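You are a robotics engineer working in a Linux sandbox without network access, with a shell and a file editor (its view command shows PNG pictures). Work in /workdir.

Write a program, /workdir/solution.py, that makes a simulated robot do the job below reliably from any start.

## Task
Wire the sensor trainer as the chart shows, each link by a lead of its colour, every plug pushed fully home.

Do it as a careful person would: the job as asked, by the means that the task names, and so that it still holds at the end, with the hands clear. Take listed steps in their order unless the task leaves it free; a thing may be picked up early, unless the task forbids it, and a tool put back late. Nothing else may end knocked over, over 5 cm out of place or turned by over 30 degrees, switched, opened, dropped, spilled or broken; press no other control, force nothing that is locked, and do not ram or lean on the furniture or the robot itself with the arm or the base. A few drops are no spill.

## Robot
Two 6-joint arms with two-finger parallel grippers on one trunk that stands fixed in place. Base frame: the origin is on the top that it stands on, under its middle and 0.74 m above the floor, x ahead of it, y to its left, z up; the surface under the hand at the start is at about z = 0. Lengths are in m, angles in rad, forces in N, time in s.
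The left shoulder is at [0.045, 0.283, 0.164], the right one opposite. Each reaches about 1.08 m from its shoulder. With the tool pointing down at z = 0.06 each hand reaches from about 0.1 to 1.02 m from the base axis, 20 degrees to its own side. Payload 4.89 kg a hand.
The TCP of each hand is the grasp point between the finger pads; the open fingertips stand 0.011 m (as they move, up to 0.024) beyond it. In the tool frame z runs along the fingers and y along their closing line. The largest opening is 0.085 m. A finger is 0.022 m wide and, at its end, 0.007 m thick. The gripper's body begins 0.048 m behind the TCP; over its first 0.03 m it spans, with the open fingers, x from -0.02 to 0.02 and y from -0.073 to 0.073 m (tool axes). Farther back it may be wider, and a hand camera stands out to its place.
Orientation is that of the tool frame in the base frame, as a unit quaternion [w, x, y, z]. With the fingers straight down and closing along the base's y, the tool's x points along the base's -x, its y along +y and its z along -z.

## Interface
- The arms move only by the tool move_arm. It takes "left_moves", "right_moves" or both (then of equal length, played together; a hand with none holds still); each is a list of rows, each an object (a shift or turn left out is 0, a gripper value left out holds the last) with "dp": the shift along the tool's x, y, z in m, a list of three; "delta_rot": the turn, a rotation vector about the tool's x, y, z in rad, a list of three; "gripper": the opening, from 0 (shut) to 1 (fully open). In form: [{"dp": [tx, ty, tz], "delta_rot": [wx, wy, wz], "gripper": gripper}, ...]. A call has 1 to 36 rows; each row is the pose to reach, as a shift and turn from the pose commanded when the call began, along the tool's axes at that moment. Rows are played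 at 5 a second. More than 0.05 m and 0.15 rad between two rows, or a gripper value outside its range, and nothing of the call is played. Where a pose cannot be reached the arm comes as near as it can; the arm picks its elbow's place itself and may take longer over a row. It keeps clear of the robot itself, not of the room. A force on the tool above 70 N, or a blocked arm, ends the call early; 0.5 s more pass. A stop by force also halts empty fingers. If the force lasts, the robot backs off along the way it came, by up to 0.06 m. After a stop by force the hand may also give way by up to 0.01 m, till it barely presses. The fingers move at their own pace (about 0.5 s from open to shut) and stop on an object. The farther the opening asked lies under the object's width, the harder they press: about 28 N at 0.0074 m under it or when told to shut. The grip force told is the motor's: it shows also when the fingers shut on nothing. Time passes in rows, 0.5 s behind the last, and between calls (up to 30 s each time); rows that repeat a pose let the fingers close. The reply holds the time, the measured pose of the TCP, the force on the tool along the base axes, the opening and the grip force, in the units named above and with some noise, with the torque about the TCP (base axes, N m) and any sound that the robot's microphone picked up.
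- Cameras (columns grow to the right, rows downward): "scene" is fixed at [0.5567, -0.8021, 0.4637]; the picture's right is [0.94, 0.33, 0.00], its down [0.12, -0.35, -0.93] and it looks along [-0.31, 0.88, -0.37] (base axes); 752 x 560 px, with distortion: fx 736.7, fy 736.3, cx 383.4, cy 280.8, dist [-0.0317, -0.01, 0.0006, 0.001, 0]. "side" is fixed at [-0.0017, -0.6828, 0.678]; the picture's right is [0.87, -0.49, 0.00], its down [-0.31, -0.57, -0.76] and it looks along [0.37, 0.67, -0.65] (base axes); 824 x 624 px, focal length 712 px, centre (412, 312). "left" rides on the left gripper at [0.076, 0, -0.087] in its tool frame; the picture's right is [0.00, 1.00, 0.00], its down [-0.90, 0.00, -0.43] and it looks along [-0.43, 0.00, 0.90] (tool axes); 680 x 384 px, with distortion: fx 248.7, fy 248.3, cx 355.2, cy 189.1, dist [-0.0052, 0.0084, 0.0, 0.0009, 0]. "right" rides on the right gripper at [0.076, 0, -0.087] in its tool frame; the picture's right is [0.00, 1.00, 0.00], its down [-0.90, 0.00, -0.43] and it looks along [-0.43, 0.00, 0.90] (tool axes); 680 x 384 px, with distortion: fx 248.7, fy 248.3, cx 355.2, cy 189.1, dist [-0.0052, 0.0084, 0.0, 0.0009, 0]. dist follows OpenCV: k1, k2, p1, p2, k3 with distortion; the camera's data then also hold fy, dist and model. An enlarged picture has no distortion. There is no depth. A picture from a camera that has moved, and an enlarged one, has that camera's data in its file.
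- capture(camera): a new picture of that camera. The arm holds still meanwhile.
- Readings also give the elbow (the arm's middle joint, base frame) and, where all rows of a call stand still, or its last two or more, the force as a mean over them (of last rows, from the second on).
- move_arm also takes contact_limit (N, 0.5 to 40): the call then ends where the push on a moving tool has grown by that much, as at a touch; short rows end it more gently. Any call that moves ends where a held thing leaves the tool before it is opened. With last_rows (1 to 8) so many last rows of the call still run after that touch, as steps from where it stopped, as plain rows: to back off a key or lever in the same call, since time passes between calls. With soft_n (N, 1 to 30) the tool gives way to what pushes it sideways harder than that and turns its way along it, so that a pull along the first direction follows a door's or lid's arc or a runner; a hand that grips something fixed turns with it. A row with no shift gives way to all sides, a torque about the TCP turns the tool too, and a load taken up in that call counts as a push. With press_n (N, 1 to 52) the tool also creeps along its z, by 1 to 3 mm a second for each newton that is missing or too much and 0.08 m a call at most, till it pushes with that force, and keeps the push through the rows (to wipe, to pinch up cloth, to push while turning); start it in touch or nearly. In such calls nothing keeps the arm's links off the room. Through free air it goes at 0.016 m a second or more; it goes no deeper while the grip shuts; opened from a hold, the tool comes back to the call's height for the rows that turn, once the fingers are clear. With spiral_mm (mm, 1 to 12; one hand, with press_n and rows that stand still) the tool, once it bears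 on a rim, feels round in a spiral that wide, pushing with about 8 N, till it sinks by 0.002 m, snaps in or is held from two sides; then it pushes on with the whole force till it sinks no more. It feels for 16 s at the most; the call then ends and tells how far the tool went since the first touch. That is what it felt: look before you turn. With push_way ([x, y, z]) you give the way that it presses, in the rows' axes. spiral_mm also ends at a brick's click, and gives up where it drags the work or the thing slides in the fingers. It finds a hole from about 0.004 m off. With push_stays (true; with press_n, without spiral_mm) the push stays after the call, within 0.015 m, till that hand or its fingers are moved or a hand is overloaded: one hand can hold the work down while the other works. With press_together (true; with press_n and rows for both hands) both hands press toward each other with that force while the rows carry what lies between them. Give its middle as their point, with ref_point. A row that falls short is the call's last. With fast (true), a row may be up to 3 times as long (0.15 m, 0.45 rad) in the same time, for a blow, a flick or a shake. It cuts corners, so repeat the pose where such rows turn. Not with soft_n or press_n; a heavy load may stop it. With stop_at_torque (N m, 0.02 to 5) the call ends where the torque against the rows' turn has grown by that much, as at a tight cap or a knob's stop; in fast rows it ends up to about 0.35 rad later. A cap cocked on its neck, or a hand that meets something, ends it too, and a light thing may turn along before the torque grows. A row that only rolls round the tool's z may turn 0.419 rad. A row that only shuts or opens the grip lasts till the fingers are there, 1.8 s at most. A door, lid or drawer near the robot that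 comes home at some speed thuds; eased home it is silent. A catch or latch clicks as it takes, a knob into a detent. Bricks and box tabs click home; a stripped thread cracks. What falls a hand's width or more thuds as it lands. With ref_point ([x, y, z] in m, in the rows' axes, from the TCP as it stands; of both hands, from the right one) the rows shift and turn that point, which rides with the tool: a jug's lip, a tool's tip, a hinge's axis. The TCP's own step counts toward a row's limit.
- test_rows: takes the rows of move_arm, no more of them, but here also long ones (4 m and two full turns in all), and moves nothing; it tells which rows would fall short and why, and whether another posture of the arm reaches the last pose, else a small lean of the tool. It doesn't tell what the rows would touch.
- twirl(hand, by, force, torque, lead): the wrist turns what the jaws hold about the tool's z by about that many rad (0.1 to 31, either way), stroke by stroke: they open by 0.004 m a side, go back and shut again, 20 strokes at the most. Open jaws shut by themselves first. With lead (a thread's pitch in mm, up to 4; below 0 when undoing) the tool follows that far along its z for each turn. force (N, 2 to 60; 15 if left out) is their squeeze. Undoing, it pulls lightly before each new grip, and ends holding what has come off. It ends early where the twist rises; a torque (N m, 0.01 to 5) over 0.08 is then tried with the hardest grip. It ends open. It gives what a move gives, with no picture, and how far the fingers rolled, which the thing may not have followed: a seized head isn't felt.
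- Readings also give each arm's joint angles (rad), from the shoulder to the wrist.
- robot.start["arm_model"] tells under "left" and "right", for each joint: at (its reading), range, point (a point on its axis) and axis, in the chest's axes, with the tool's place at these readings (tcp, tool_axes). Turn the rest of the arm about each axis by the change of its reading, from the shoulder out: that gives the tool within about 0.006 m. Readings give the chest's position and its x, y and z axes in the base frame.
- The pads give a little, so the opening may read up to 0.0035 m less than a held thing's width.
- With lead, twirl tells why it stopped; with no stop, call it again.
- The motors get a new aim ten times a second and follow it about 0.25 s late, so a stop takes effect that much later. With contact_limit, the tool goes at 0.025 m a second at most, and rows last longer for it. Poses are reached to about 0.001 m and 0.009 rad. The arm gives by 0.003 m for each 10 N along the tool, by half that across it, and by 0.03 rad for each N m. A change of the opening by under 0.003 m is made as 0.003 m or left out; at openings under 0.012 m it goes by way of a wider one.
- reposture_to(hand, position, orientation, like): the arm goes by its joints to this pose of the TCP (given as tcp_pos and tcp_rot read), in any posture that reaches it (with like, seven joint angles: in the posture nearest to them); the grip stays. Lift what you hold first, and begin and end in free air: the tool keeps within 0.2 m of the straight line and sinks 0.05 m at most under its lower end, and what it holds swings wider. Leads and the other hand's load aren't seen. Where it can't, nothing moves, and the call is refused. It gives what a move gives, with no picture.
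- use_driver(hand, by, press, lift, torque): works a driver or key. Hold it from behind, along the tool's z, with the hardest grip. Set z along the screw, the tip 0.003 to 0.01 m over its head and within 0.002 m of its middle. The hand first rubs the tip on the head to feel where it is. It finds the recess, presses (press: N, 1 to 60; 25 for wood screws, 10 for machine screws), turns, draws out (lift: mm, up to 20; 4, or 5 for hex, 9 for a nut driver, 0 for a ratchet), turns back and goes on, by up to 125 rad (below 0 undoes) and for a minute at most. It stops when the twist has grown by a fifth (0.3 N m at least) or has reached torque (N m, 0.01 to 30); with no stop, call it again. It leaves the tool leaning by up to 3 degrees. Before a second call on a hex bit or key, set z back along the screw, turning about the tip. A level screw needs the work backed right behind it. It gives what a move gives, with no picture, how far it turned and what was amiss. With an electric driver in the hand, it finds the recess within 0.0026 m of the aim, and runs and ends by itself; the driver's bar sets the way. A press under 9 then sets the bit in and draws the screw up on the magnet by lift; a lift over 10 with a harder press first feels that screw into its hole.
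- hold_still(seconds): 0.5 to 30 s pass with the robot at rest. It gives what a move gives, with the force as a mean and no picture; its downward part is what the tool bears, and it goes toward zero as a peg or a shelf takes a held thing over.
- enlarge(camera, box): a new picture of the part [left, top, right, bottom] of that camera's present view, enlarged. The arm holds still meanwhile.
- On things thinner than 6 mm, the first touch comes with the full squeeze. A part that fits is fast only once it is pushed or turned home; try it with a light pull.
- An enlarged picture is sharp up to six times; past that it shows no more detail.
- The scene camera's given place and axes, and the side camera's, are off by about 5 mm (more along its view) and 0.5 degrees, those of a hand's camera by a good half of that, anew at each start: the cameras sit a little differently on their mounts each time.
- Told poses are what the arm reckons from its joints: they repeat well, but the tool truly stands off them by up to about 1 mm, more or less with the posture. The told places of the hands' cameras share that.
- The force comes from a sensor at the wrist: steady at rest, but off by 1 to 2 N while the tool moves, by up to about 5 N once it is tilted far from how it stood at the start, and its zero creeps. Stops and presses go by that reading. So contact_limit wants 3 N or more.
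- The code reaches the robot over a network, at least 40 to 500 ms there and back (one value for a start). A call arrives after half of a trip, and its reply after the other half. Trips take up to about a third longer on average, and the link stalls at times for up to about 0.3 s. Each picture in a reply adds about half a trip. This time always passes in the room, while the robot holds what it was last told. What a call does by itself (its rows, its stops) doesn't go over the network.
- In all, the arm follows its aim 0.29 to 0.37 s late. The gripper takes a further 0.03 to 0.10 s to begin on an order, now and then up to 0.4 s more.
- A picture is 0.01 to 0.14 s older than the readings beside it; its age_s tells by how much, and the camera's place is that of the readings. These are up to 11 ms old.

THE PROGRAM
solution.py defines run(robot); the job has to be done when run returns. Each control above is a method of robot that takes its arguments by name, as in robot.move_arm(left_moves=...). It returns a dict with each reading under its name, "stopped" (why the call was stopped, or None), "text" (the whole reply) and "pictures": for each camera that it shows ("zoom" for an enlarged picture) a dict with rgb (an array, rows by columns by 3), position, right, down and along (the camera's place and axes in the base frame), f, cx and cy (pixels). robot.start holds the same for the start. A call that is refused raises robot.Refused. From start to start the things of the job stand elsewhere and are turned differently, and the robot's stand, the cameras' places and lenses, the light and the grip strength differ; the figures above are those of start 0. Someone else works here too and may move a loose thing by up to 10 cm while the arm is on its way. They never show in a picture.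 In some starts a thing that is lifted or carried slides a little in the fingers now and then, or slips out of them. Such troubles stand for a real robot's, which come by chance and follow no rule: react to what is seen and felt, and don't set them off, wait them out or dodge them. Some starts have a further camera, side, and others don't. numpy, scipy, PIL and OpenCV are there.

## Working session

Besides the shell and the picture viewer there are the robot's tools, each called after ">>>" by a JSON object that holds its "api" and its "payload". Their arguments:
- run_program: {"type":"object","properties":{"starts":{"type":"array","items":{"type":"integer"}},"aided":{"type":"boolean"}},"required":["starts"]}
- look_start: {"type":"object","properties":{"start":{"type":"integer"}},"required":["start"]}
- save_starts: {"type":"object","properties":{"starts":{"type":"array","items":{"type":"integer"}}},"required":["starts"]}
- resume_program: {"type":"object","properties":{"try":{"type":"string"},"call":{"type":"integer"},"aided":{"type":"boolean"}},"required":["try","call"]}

Start 0 reads:
time_s: 0.0
left_tcp_pos: [0.5097, 0.2354, 0.3592]
left_tcp_rot: [0.0, -0.001, 1.0, 0.0]
left_wrist_force: [0.0, 0.0, 0.0]
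left_torque: [0.0, 0.0, 0.0]
left_gripper_width: 0.0851
left_gripper_force: 0.2
left_joint angles: [0.112, -0.058, 0.0, 1.595, 1.538, 1.571, 0.112]
left_elbow: [0.035, 0.4162, 0.588]
right_tcp_pos: [0.5756, -0.2897, 0.3483]
right_tcp_rot: [0.0, -0.001, 1.0, 0.0]
right_wrist_force: [0.0, 0.0, 0.0]
right_torque: [0.0, 0.0, 0.0]
right_gripper_width: 0.0851
right_gripper_force: 0.1
right_joint angles: [-0.007, 0.052, 0.0, 1.513, 1.566, 1.571, -0.007]
right_elbow: [0.0828, -0.413, 0.5881]
chest position: [-0.0001, 0.0, 0.164]
chest axes: [[1.0, 0.0004, 0.0], [-0.0004, 1.0, 0.0], [0.0, 0.0, 1.0]]
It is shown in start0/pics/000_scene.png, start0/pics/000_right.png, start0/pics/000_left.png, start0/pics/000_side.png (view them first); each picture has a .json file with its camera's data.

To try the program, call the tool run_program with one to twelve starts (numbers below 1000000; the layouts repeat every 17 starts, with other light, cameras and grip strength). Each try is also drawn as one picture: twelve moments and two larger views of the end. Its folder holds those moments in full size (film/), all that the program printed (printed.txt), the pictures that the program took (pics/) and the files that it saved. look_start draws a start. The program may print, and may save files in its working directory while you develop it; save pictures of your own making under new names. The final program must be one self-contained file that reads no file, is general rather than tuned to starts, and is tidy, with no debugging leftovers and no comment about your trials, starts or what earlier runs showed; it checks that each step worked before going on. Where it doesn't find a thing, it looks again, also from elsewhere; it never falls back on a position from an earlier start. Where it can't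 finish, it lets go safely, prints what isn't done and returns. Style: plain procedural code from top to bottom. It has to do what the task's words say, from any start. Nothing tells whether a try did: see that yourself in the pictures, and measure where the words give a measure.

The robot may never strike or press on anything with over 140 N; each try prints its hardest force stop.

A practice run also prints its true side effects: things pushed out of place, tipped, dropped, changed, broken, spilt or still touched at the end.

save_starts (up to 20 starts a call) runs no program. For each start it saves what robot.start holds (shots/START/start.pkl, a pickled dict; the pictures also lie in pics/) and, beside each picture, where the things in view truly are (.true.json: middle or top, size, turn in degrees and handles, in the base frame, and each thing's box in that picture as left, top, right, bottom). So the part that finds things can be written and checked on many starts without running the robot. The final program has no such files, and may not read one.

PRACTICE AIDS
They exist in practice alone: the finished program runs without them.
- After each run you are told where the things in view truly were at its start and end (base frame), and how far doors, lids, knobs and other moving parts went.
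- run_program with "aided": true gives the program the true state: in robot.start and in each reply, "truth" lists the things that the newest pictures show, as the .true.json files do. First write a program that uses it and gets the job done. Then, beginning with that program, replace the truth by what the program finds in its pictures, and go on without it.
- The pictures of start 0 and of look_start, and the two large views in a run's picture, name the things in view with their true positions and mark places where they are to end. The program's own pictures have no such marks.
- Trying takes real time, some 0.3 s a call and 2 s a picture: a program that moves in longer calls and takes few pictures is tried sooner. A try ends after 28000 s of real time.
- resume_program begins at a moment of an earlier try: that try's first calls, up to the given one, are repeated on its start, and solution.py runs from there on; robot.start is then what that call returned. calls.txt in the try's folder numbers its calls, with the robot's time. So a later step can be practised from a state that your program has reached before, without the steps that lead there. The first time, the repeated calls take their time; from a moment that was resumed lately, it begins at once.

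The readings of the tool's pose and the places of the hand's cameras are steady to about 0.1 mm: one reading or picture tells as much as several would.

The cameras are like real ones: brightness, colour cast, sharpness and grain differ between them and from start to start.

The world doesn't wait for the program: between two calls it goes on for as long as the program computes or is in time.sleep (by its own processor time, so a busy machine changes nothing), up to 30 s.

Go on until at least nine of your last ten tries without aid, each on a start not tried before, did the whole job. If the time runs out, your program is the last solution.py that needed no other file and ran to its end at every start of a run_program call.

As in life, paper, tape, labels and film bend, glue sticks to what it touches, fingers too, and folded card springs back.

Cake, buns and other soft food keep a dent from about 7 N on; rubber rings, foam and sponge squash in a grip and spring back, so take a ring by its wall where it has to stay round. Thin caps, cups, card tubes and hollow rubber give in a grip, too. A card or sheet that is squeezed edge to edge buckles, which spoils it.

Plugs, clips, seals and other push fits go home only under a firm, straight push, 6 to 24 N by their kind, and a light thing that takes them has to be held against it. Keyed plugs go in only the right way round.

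```bash
cd /workdir; ls -laR . | head -50; cat start0/pics/*.json; nproc; free -g; python3 -c "import cv2, scipy, numpy; print(cv2.__version__, scipy.__version__, numpy.__version__)"
```

```text
.:
total 16
drwxr-xr-x  4 agent agent 4096 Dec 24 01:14 .
drwxr-xr-x 22 root  root  4096 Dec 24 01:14 ..
drwxr-xr-x  2 agent agent 4096 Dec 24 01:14 pics
drwxr-xr-x  3 agent agent 4096 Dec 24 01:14 start0

./pics:
total 8
drwxr-xr-x 2 agent agent 4096 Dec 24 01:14 .
drwxr-xr-x 4 agent agent 4096 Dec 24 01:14 ..

./start0:
total 12
drwxr-xr-x 3 agent agent 4096 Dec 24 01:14 .
drwxr-xr-x 4 agent agent 4096 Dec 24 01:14 ..
drwxr-xr-x 2 agent agent 4096 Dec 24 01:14 pics

./start0/pics:
total 2060
drwxr-xr-x 2 agent agent   4096 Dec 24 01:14 .
drwxr-xr-x 3 agent agent   4096 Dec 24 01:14 ..
-rw-r--r-- 1 agent agent    269 Jan  1  1970 000_left.json
-rw-r--r-- 1 agent agent 420901 Jan  1  1970 000_left.png
-rw-r--r-- 1 agent agent    267 Jan  1  1970 000_right.json
-rw-r--r-- 1 agent agent 319937 Jan  1  1970 000_right.png
-rw-r--r-- 1 agent agent    274 Jan  1  1970 000_scene.json
-rw-r--r-- 1 agent agent 677362 Jan  1  1970 000_scene.png
-rw-r--r-- 1 agent agent    199 Jan  1  1970 000_side.json
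-rw-r--r-- 1 agent agent 658371 Jan  1  1970 000_side.png
{"position": [0.4321, 0.2344, 0.4457], "right": [-0.0025, 1.0, 0.001], "down": [0.9027, 0.0019, 0.4303], "along": [0.4303, 0.0019, -0.9027], "f": 248.7, "cx": 355.2, "cy": 189.1, "fy": 248.3, "dist": [-0.0052, 0.0084, 0.0, 0.0009, 0], "model": "radial", "age_s": 0.044}{"position": [0.5, -0.2894, 0.435], "right": [-0.0018, 1.0, 0.0006], "down": [0.9029, 0.0015, 0.4298], "along": [0.4298, 0.0013, -0.9029], "f": 248.7, "cx": 355.2, "cy": 189.1, "fy": 248.3, "dist": [-0.0052, 0.0084, 0.0, 0.0009, 0], "model": "radial", "age_s": 0.048}{"position": [0.5567, -0.8021, 0.4637], "right": [0.9431, 0.3325, 0.0], "down": [0.1233, -0.3497, -0.9287], "along": [-0.3088, 0.8759, -0.3709], "f": 736.7, "cx": 383.4, "cy": 280.8, "fy": 736.3, "dist": [-0.0317, -0.01, 0.0006, 0.001, 0], "model": "radial", "age_s": 0.044}{"position": [-0.0017, -0.6828, 0.678], "right": [0.8743, -0.4854, 0.0], "down": [-0.3144, -0.5663, -0.7619], "along": [0.3698, 0.6661, -0.6477], "f": 711.5, "cx": 412.0, "cy": 312.0, "age_s": 0.022}2
               total        used        free      shared  buff/cache   available
Mem:               3           0           3           0           0           3
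Swap:              0           0           0
4.12.0 1.16.1 2.3.5
```

View /workdir/start0/pics/000_scene.png

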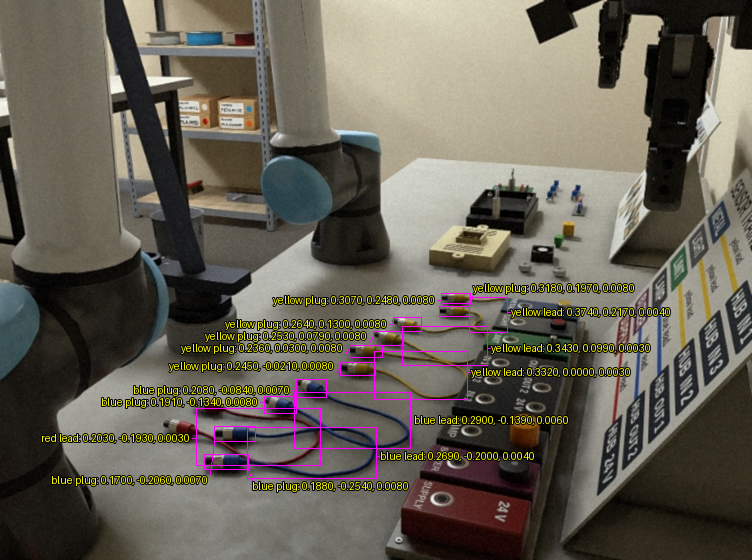

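View /workdir/start0/pics/000_right.png

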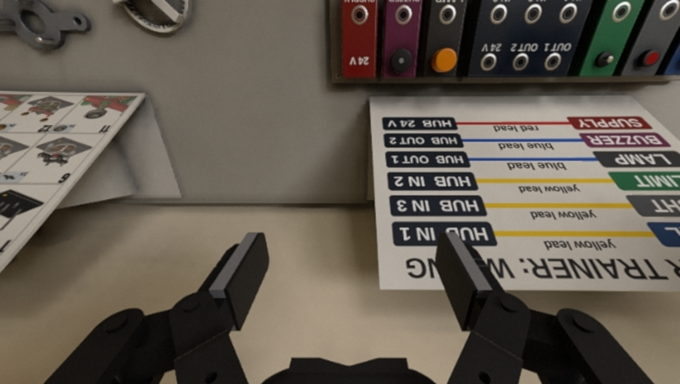

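View /workdir/start0/pics/000_left.png

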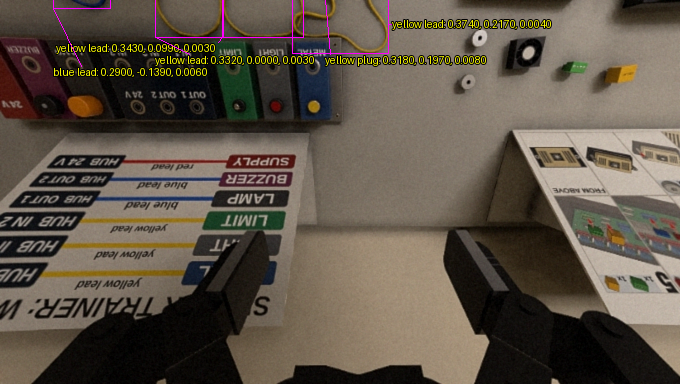

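View /workdir/start0/pics/000_side.png

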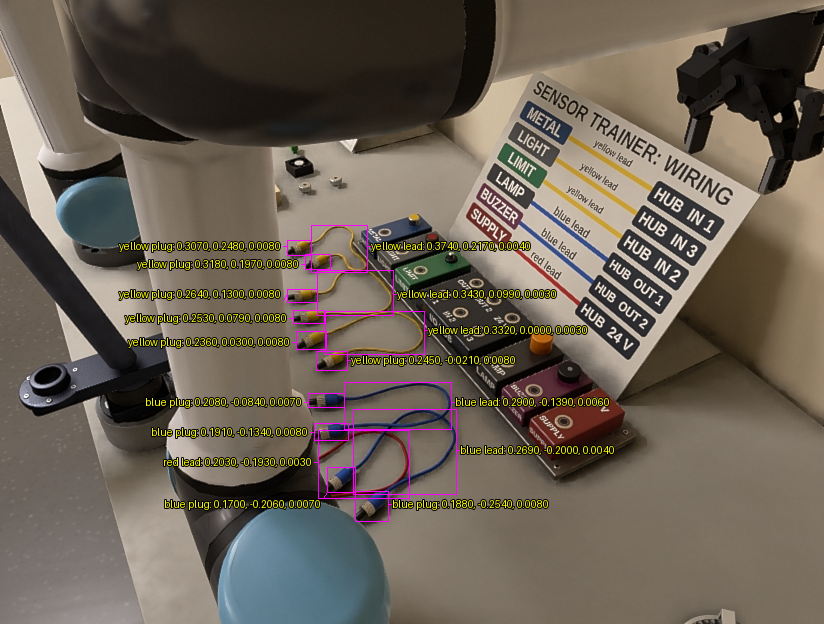

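>>> {"api": "save_starts", "payload": {"starts": [0,1,2,3,4,5,6,7,8,9,10,11,12,13,14,15,16,17,18,19]}}

```text
shots/0: start.pkl, pics/000_scene.true.json, pics/000_right.true.json, pics/000_left.true.json, pics/000_side.true.json
shots/1: start.pkl, pics/000_scene.true.json, pics/000_right.true.json, pics/000_left.true.json, pics/000_side.true.json
shots/2: start.pkl, pics/000_scene.true.json, pics/000_right.true.json, pics/000_left.true.json, pics/000_side.true.json
shots/3: start.pkl, pics/000_scene.true.json, pics/000_right.true.json, pics/000_left.true.json, pics/000_side.true.json
shots/4: start.pkl, pics/000_scene.true.json, pics/000_right.true.json, pics/000_left.true.json, pics/000_side.true.json
shots/5: start.pkl, pics/000_scene.true.json, pics/000_right.true.json, pics/000_left.true.json, pics/000_side.true.json
shots/6: start.pkl, pics/000_scene.true.json, pics/000_right.true.json, pics/000_left.true.json, pics/000_side.true.json
shots/7: start.pkl, pics/000_scene.true.json, pics/000_right.true.json, pics/000_left.true.json, pics/000_side.true.json
shots/8: start.pkl, pics/000_scene.true.json, pics/000_right.true.json, pics/000_left.true.json, pics/000_side.true.json
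shots/9: start.pkl, pics/000_scene.true.json, pics/000_right.true.json, pics/000_left.true.json, pics/000_side.true.json
shots/10: start.pkl, pics/000_scene.true.json, pics/000_right.true.json, pics/000_left.true.json, pics/000_side.true.json
shots/11: start.pkl, pics/000_scene.true.json, pics/000_right.true.json, pics/000_left.true.json, pics/000_side.true.json
shots/12: start.pkl, pics/000_scene.true.json, pics/000_right.true.json, pics/000_left.true.json, pics/000_side.true.json
shots/13: start.pkl, pics/000_scene.true.json, pics/000_right.true.json, pics/000_left.true.json, pics/000_side.true.json
shots/14: start.pkl, pics/000_scene.true.json, pics/000_right.true.json, pics/000_left.true.json, pics/000_side.true.json
shots/15: start.pkl, pics/000_scene.true.json, pics/000_right.true.json, pics/000_left.true.json, pics/000_side.true.json
shots/16: start.pkl, pics/000_scene.true.json, pics/000_right.true.json, pics/000_left.true.json, pics/000_side.true.json
shots/17: start.pkl, pics/000_scene.true.json, pics/000_right.true.json, pics/000_left.true.json, pics/000_side.true.json
shots/18: start.pkl, pics/000_scene.true.json, pics/000_right.true.json, pics/000_left.true.json, pics/000_side.true.json
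shots/19: start.pkl, pics/000_scene.true.json, pics/000_right.true.json, pics/000_left.true.json, pics/000_side.true.json
```

```bash
cd /workdir; ls shots/*/pics | head -40; cat shots/0/pics/000_side.true.json; echo; python3 -c "
import pickle
s=pickle.load(open('shots/0/start.pkl','rb'))
for k,v in s.items():
    if k!='pictures': print(k, v)
for k,v in s['pictures'].items():
    print(k,{a:(b if a!='rgb' else b.shape) for a,b in v.items()})
"; pip list 2>/dev/null; fc-list | head
```

```text
shots/0/pics:
000_left.json
000_left.png
000_left.true.json
000_right.json
000_right.png
000_right.true.json
000_scene.json
000_scene.png
000_scene.true.json
000_side.json
000_side.png
000_side.true.json

shots/1/pics:
000_left.json
000_left.png
000_left.true.json
000_right.json
000_right.png
000_right.true.json
000_scene.json
000_scene.png
000_scene.true.json
000_side.json
000_side.png
000_side.true.json

shots/10/pics:
000_left.json
000_left.png
000_left.true.json
000_right.json
000_right.png
000_right.true.json
000_scene.json
000_scene.png
000_scene.true.json
000_side.json
000_side.png
{"time_s": 0.0, "things": [{"name": "yellow lead", "centre": [0.374, 0.217, 0.004], "corners": [[0.327, 0.252, 0.007], [0.362, 0.148, 0.007], [0.38, 0.149, 0.005], [0.394, 0.281, 0.002]], "top_z": 0.007, "box": [311, 225, 367, 272]}, {"name": "yellow plug", "centre": [0.307, 0.248, 0.008], "size": [0.015, 0.015, 0.045], "yaw": -78.0, "tilt": 90, "foot_top_z": [0.0, 0.015], "box": [287, 240, 311, 255]}, {"name": "yellow plug", "centre": [0.318, 0.197, 0.008], "size": [0.015, 0.015, 0.045], "yaw": -78.0, "tilt": 90, "foot_top_z": [0.0, 0.015], "box": [305, 254, 330, 269]}, {"name": "yellow lead", "centre": [0.343, 0.099, 0.003], "corners": [[0.273, 0.075, 0.007], [0.368, 0.048, 0.002], [0.379, 0.141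, 0.002], [0.284, 0.125, 0.007]], "top_z": 0.007, "box": [317, 270, 393, 315]}, {"name": "yellow plug", "centre": [0.264, 0.13, 0.008], "size": [0.015, 0.015, 0.045], "yaw": -102.0, "tilt": 90, "foot_top_z": [0.0, 0.015], "box": [287, 289, 317, 302]}, {"name": "yellow plug", "centre": [0.253, 0.079, 0.008], "size": [0.015, 0.015, 0.045], "yaw": -102.0, "tilt": 90, "foot_top_z": [0.0, 0.015], "box": [293, 310, 324, 323]}, {"name": "yellow lead", "centre": [0.332, 0.0, 0.003], "corners": [[0.256, 0.033, 0.007], [0.265, -0.017, 0.007], [0.377, -0.038, 0.002], [0.369, 0.031, 0.002]], "top_z": 0.007, "box": [325, 311, 424, 354]}, {"name": "yellow plug", "centre": [0.236, 0.03, 0.008], "size": [0.015, 0.015, 0.045], "yaw": -80.0, "tilt": 90, "foot_top_z": [0.0, 0.015], "box": [296, 331, 326, 349]}, {"name": "yellow plug", "centre": [0.245, -0.021, 0.008], "size": [0.015, 0.015, 0.045], "yaw": -81.0, "tilt": 90, "foot_top_z": [0.0, 0.015], "box": [316, 351, 347, 370]}, {"name": "blue lead", "centre": [0.29, -0.139, 0.006], "corners": [[0.211, -0.139, 0.009], [0.328, -0.18, 0.009], [0.347, -0.129, 0.002], [0.228, -0.091, 0.007]], "top_z": 0.012, "box": [344, 382, 451, 429]}, {"name": "blue plug", "centre": [0.208, -0.084, 0.007], "size": [0.015, 0.015, 0.045], "yaw": -109.0, "tilt": 90, "foot_top_z": [-0.001, 0.016], "box": [308, 393, 344, 407]}, {"name": "blue plug", "centre": [0.191, -0.134, 0.008], "size": [0.015, 0.015, 0.045], "yaw": -104.0, "tilt": 87, "foot_top_z": [-0.002, 0.018], "box": [314, 423, 348, 440]}, {"name": "blue lead", "centre": [0.269, -0.2, 0.004], "corners": [[0.19, -0.199, 0.007], [0.207, -0.248, 0.007], [0.324, -0.209, 0.002], [0.308, -0.157, 0.004]], "top_z": 0.007, "box": [353, 409, 456, 494]}, {"name": "blue plug", "centre": [0.17, -0.206, 0.007], "size":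 [0.015, 0.015, 0.045], "yaw": -72.0, "tilt": 90, "foot_top_z": [-0.001, 0.016], "box": [327, 467, 355, 492]}, {"name": "blue plug", "centre": [0.188, -0.254, 0.008], "size": [0.015, 0.015, 0.045], "yaw": -73.0, "tilt": 90, "foot_top_z": [0.0, 0.015], "box": [355, 491, 388, 521]}, {"name": "red lead", "centre": [0.203, -0.193, 0.003], "corners": [[0.127, -0.216, 0.007], [0.244, -0.229, 0.002], [0.251, -0.166, 0.002], [0.131, -0.164, 0.007]], "top_z": 0.007, "box": [318, 430, 409, 498]}]}
stopped None
text time_s: 0.0
left_tcp_pos: [0.5097, 0.2354, 0.3592]
left_tcp_rot: [0.0, -0.001, 1.0, 0.0]
left_wrist_force: [0.0, 0.0, 0.0]
left_torque: [0.0, 0.0, 0.0]
left_gripper_width: 0.0851
left_gripper_force: 0.2
left_joint angles: [0.112, -0.058, 0.0, 1.595, 1.538, 1.571, 0.112]
left_elbow: [0.035, 0.4162, 0.588]
right_tcp_pos: [0.5756, -0.2897, 0.3483]
right_tcp_rot: [0.0, -0.001, 1.0, 0.0]
right_wrist_force: [0.0, 0.0, 0.0]
right_torque: [0.0, 0.0, 0.0]
right_gripper_width: 0.0851
right_gripper_force: 0.1
right_joint angles: [-0.007, 0.052, 0.0, 1.513, 1.566, 1.571, -0.007]
right_elbow: [0.0828, -0.413, 0.5881]
chest position: [-0.0001, 0.0, 0.164]
chest axes: [[1.0, 0.0004, 0.0], [-0.0004, 1.0, 0.0], [0.0, 0.0, 1.0]]
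time_s 0.0
left_tcp_pos [0.5097, 0.2354, 0.3592]
left_tcp_rot [0.0, -0.001, 1.0, 0.0]
left_wrist_force [0.0, 0.0, 0.0]
left_torque [0.0, 0.0, 0.0]
left_gripper_width 0.0851
left_gripper_force 0.2
left_joint angles [0.112, -0.058, 0.0, 1.595, 1.538, 1.571, 0.112]
left_elbow [0.035, 0.4162, 0.588]
right_tcp_pos [0.5756, -0.2897, 0.3483]
right_tcp_rot [0.0, -0.001, 1.0, 0.0]
right_wrist_force [0.0, 0.0, 0.0]
right_torque [0.0, 0.0, 0.0]
right_gripper_width 0.0851
right_gripper_force 0.1
right_joint angles [-0.007, 0.052, 0.0, 1.513, 1.566, 1.571, -0.007]
right_elbow [0.0828, -0.413, 0.5881]
chest position [-0.0001, 0.0, 0.164]
chest axes [[1.0, 0.0004, 0.0], [-0.0004, 1.0, 0.0], [0.0, 0.0, 1.0]]
arm_model {'left': {'at': [0.111, -0.05707, 0.0, 1.59506, 1.53816, 1.57132, 0.11222], 'range': [[-2.96706, 2.96706], [-1.65806, 1.95477], [0.0, 0.0], [0.03491, 2.86234], [-1.15192, 4.76475], [-2.96706, 2.96706], [-3.05433, 3.05433]], 'point': [[0.06, 0.42, 0.0], [0.0447, 0.2829, 0.0], [0.0447, 0.2829, 0.0], [0.0352, 0.4157, 0.4243], [0.4245, 0.3723, 0.4372], [0.4104, 0.2461, 0.4372], [0.5099, 0.235, 0.3372]], 'axis': [[0.0, 0.0, -1.0], [0.1109, 0.9938, 0.0], [0.0, 0.0, 0.0], [0.1109, 0.9938, 0.0], [-0.1109, -0.9938, 0.0], [0.9938, -0.1109, 0.0002], [-0.0003, -0.0004, 1.0]], 'slides': [False, False, False, False, False, False, False], 'tcp': [0.5099, 0.2351, 0.1952], 'tool_axes': [[-1.0, -0.0011, -0.0003], [-0.0011, 1.0, 0.0004], [0.0003, 0.0004, -1.0]]}, 'right': {'at': [-0.00716, 0.05306, 0.0, 1.51285, 1.56573, 1.57097, -0.00785], 'range': [[-2.96706, 2.96706], [-1.65806, 1.95477], [0.0, 0.0], [0.03491, 2.86234], [-1.15192, 4.76475], [-2.96706, 2.96706], [-3.05433, 3.05433]], 'point': [[0.06, -0.42, 0.0], [0.061, -0.282, 0.0], [0.061, -0.282, 0.0], [0.0826, -0.4132, 0.4244], [0.4746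, -0.416, 0.4264], [0.4755, -0.289, 0.4264], [0.5755, -0.2897, 0.3264]], 'axis': [[0.0, 0.0, 1.0], [0.0072, 1.0, 0.0], [0.0, 0.0, 0.0], [0.0072, 1.0, 0.0], [-0.0072, -1.0, 0.0], [-1.0, 0.0072, 0.0002], [-0.0002, -0.0001, -1.0]], 'slides': [False, False, False, False, False, False, False], 'tcp': [0.5754, -0.2897, 0.1843], 'tool_axes': [[-1.0, -0.0006, 0.0002], [-0.0006, 1.0, -0.0001], [-0.0002, -0.0001, -1.0]]}}
scene {'position': array([ 0.5567, -0.8021,  0.4637]), 'right': array([0.9431, 0.3325, 0.    ]), 'down': array([ 0.1233, -0.3497, -0.9287]), 'along': array([-0.3088,  0.8759, -0.3709]), 'f': 736.7, 'cx': 383.4, 'cy': 280.8, 'fy': 736.3, 'dist': array([-0.0317, -0.01  ,  0.0006,  0.001 ,  0.    ]), 'model': 'radial', 'age_s': 0.044, 'rgb': (560, 752, 3)}
right {'position': array([ 0.5   , -0.2894,  0.435 ]), 'right': array([-1.8e-03,  1.0e+00,  6.0e-04]), 'down': array([0.9029, 0.0015, 0.4298]), 'along': array([ 0.4298,  0.0013, -0.9029]), 'f': 248.7, 'cx': 355.2, 'cy': 189.1, 'fy': 248.3, 'dist': array([-0.0052,  0.0084,  0.    ,  0.0009,  0.    ]), 'model': 'radial', 'age_s': 0.048, 'rgb': (384, 680, 3)}
left {'position': array([0.4321, 0.2344, 0.4457]), 'right': array([-0.0025,  1.    ,  0.001 ]), 'down': array([0.9027, 0.0019, 0.4303]), 'along': array([ 0.4303,  0.0019, -0.9027]), 'f': 248.7, 'cx': 355.2, 'cy': 189.1, 'fy': 248.3, 'dist': array([-0.0052,  0.0084,  0.    ,  0.0009,  0.    ]), 'model': 'radial', 'age_s': 0.044, 'rgb': (384, 680, 3)}
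side {'position': array([-0.0017, -0.6828,  0.678 ]), 'right': array([ 0.8743, -0.4854,  0.    ]), 'down': array([-0.3144, -0.5663, -0.7619]), 'along': array([ 0.3698,  0.6661, -0.6477]), 'f': 711.5, 'cx': 412.0, 'cy': 312.0, 'age_s': 0.022, 'rgb': (624, 824, 3)}bash: fc-list: command not found
```

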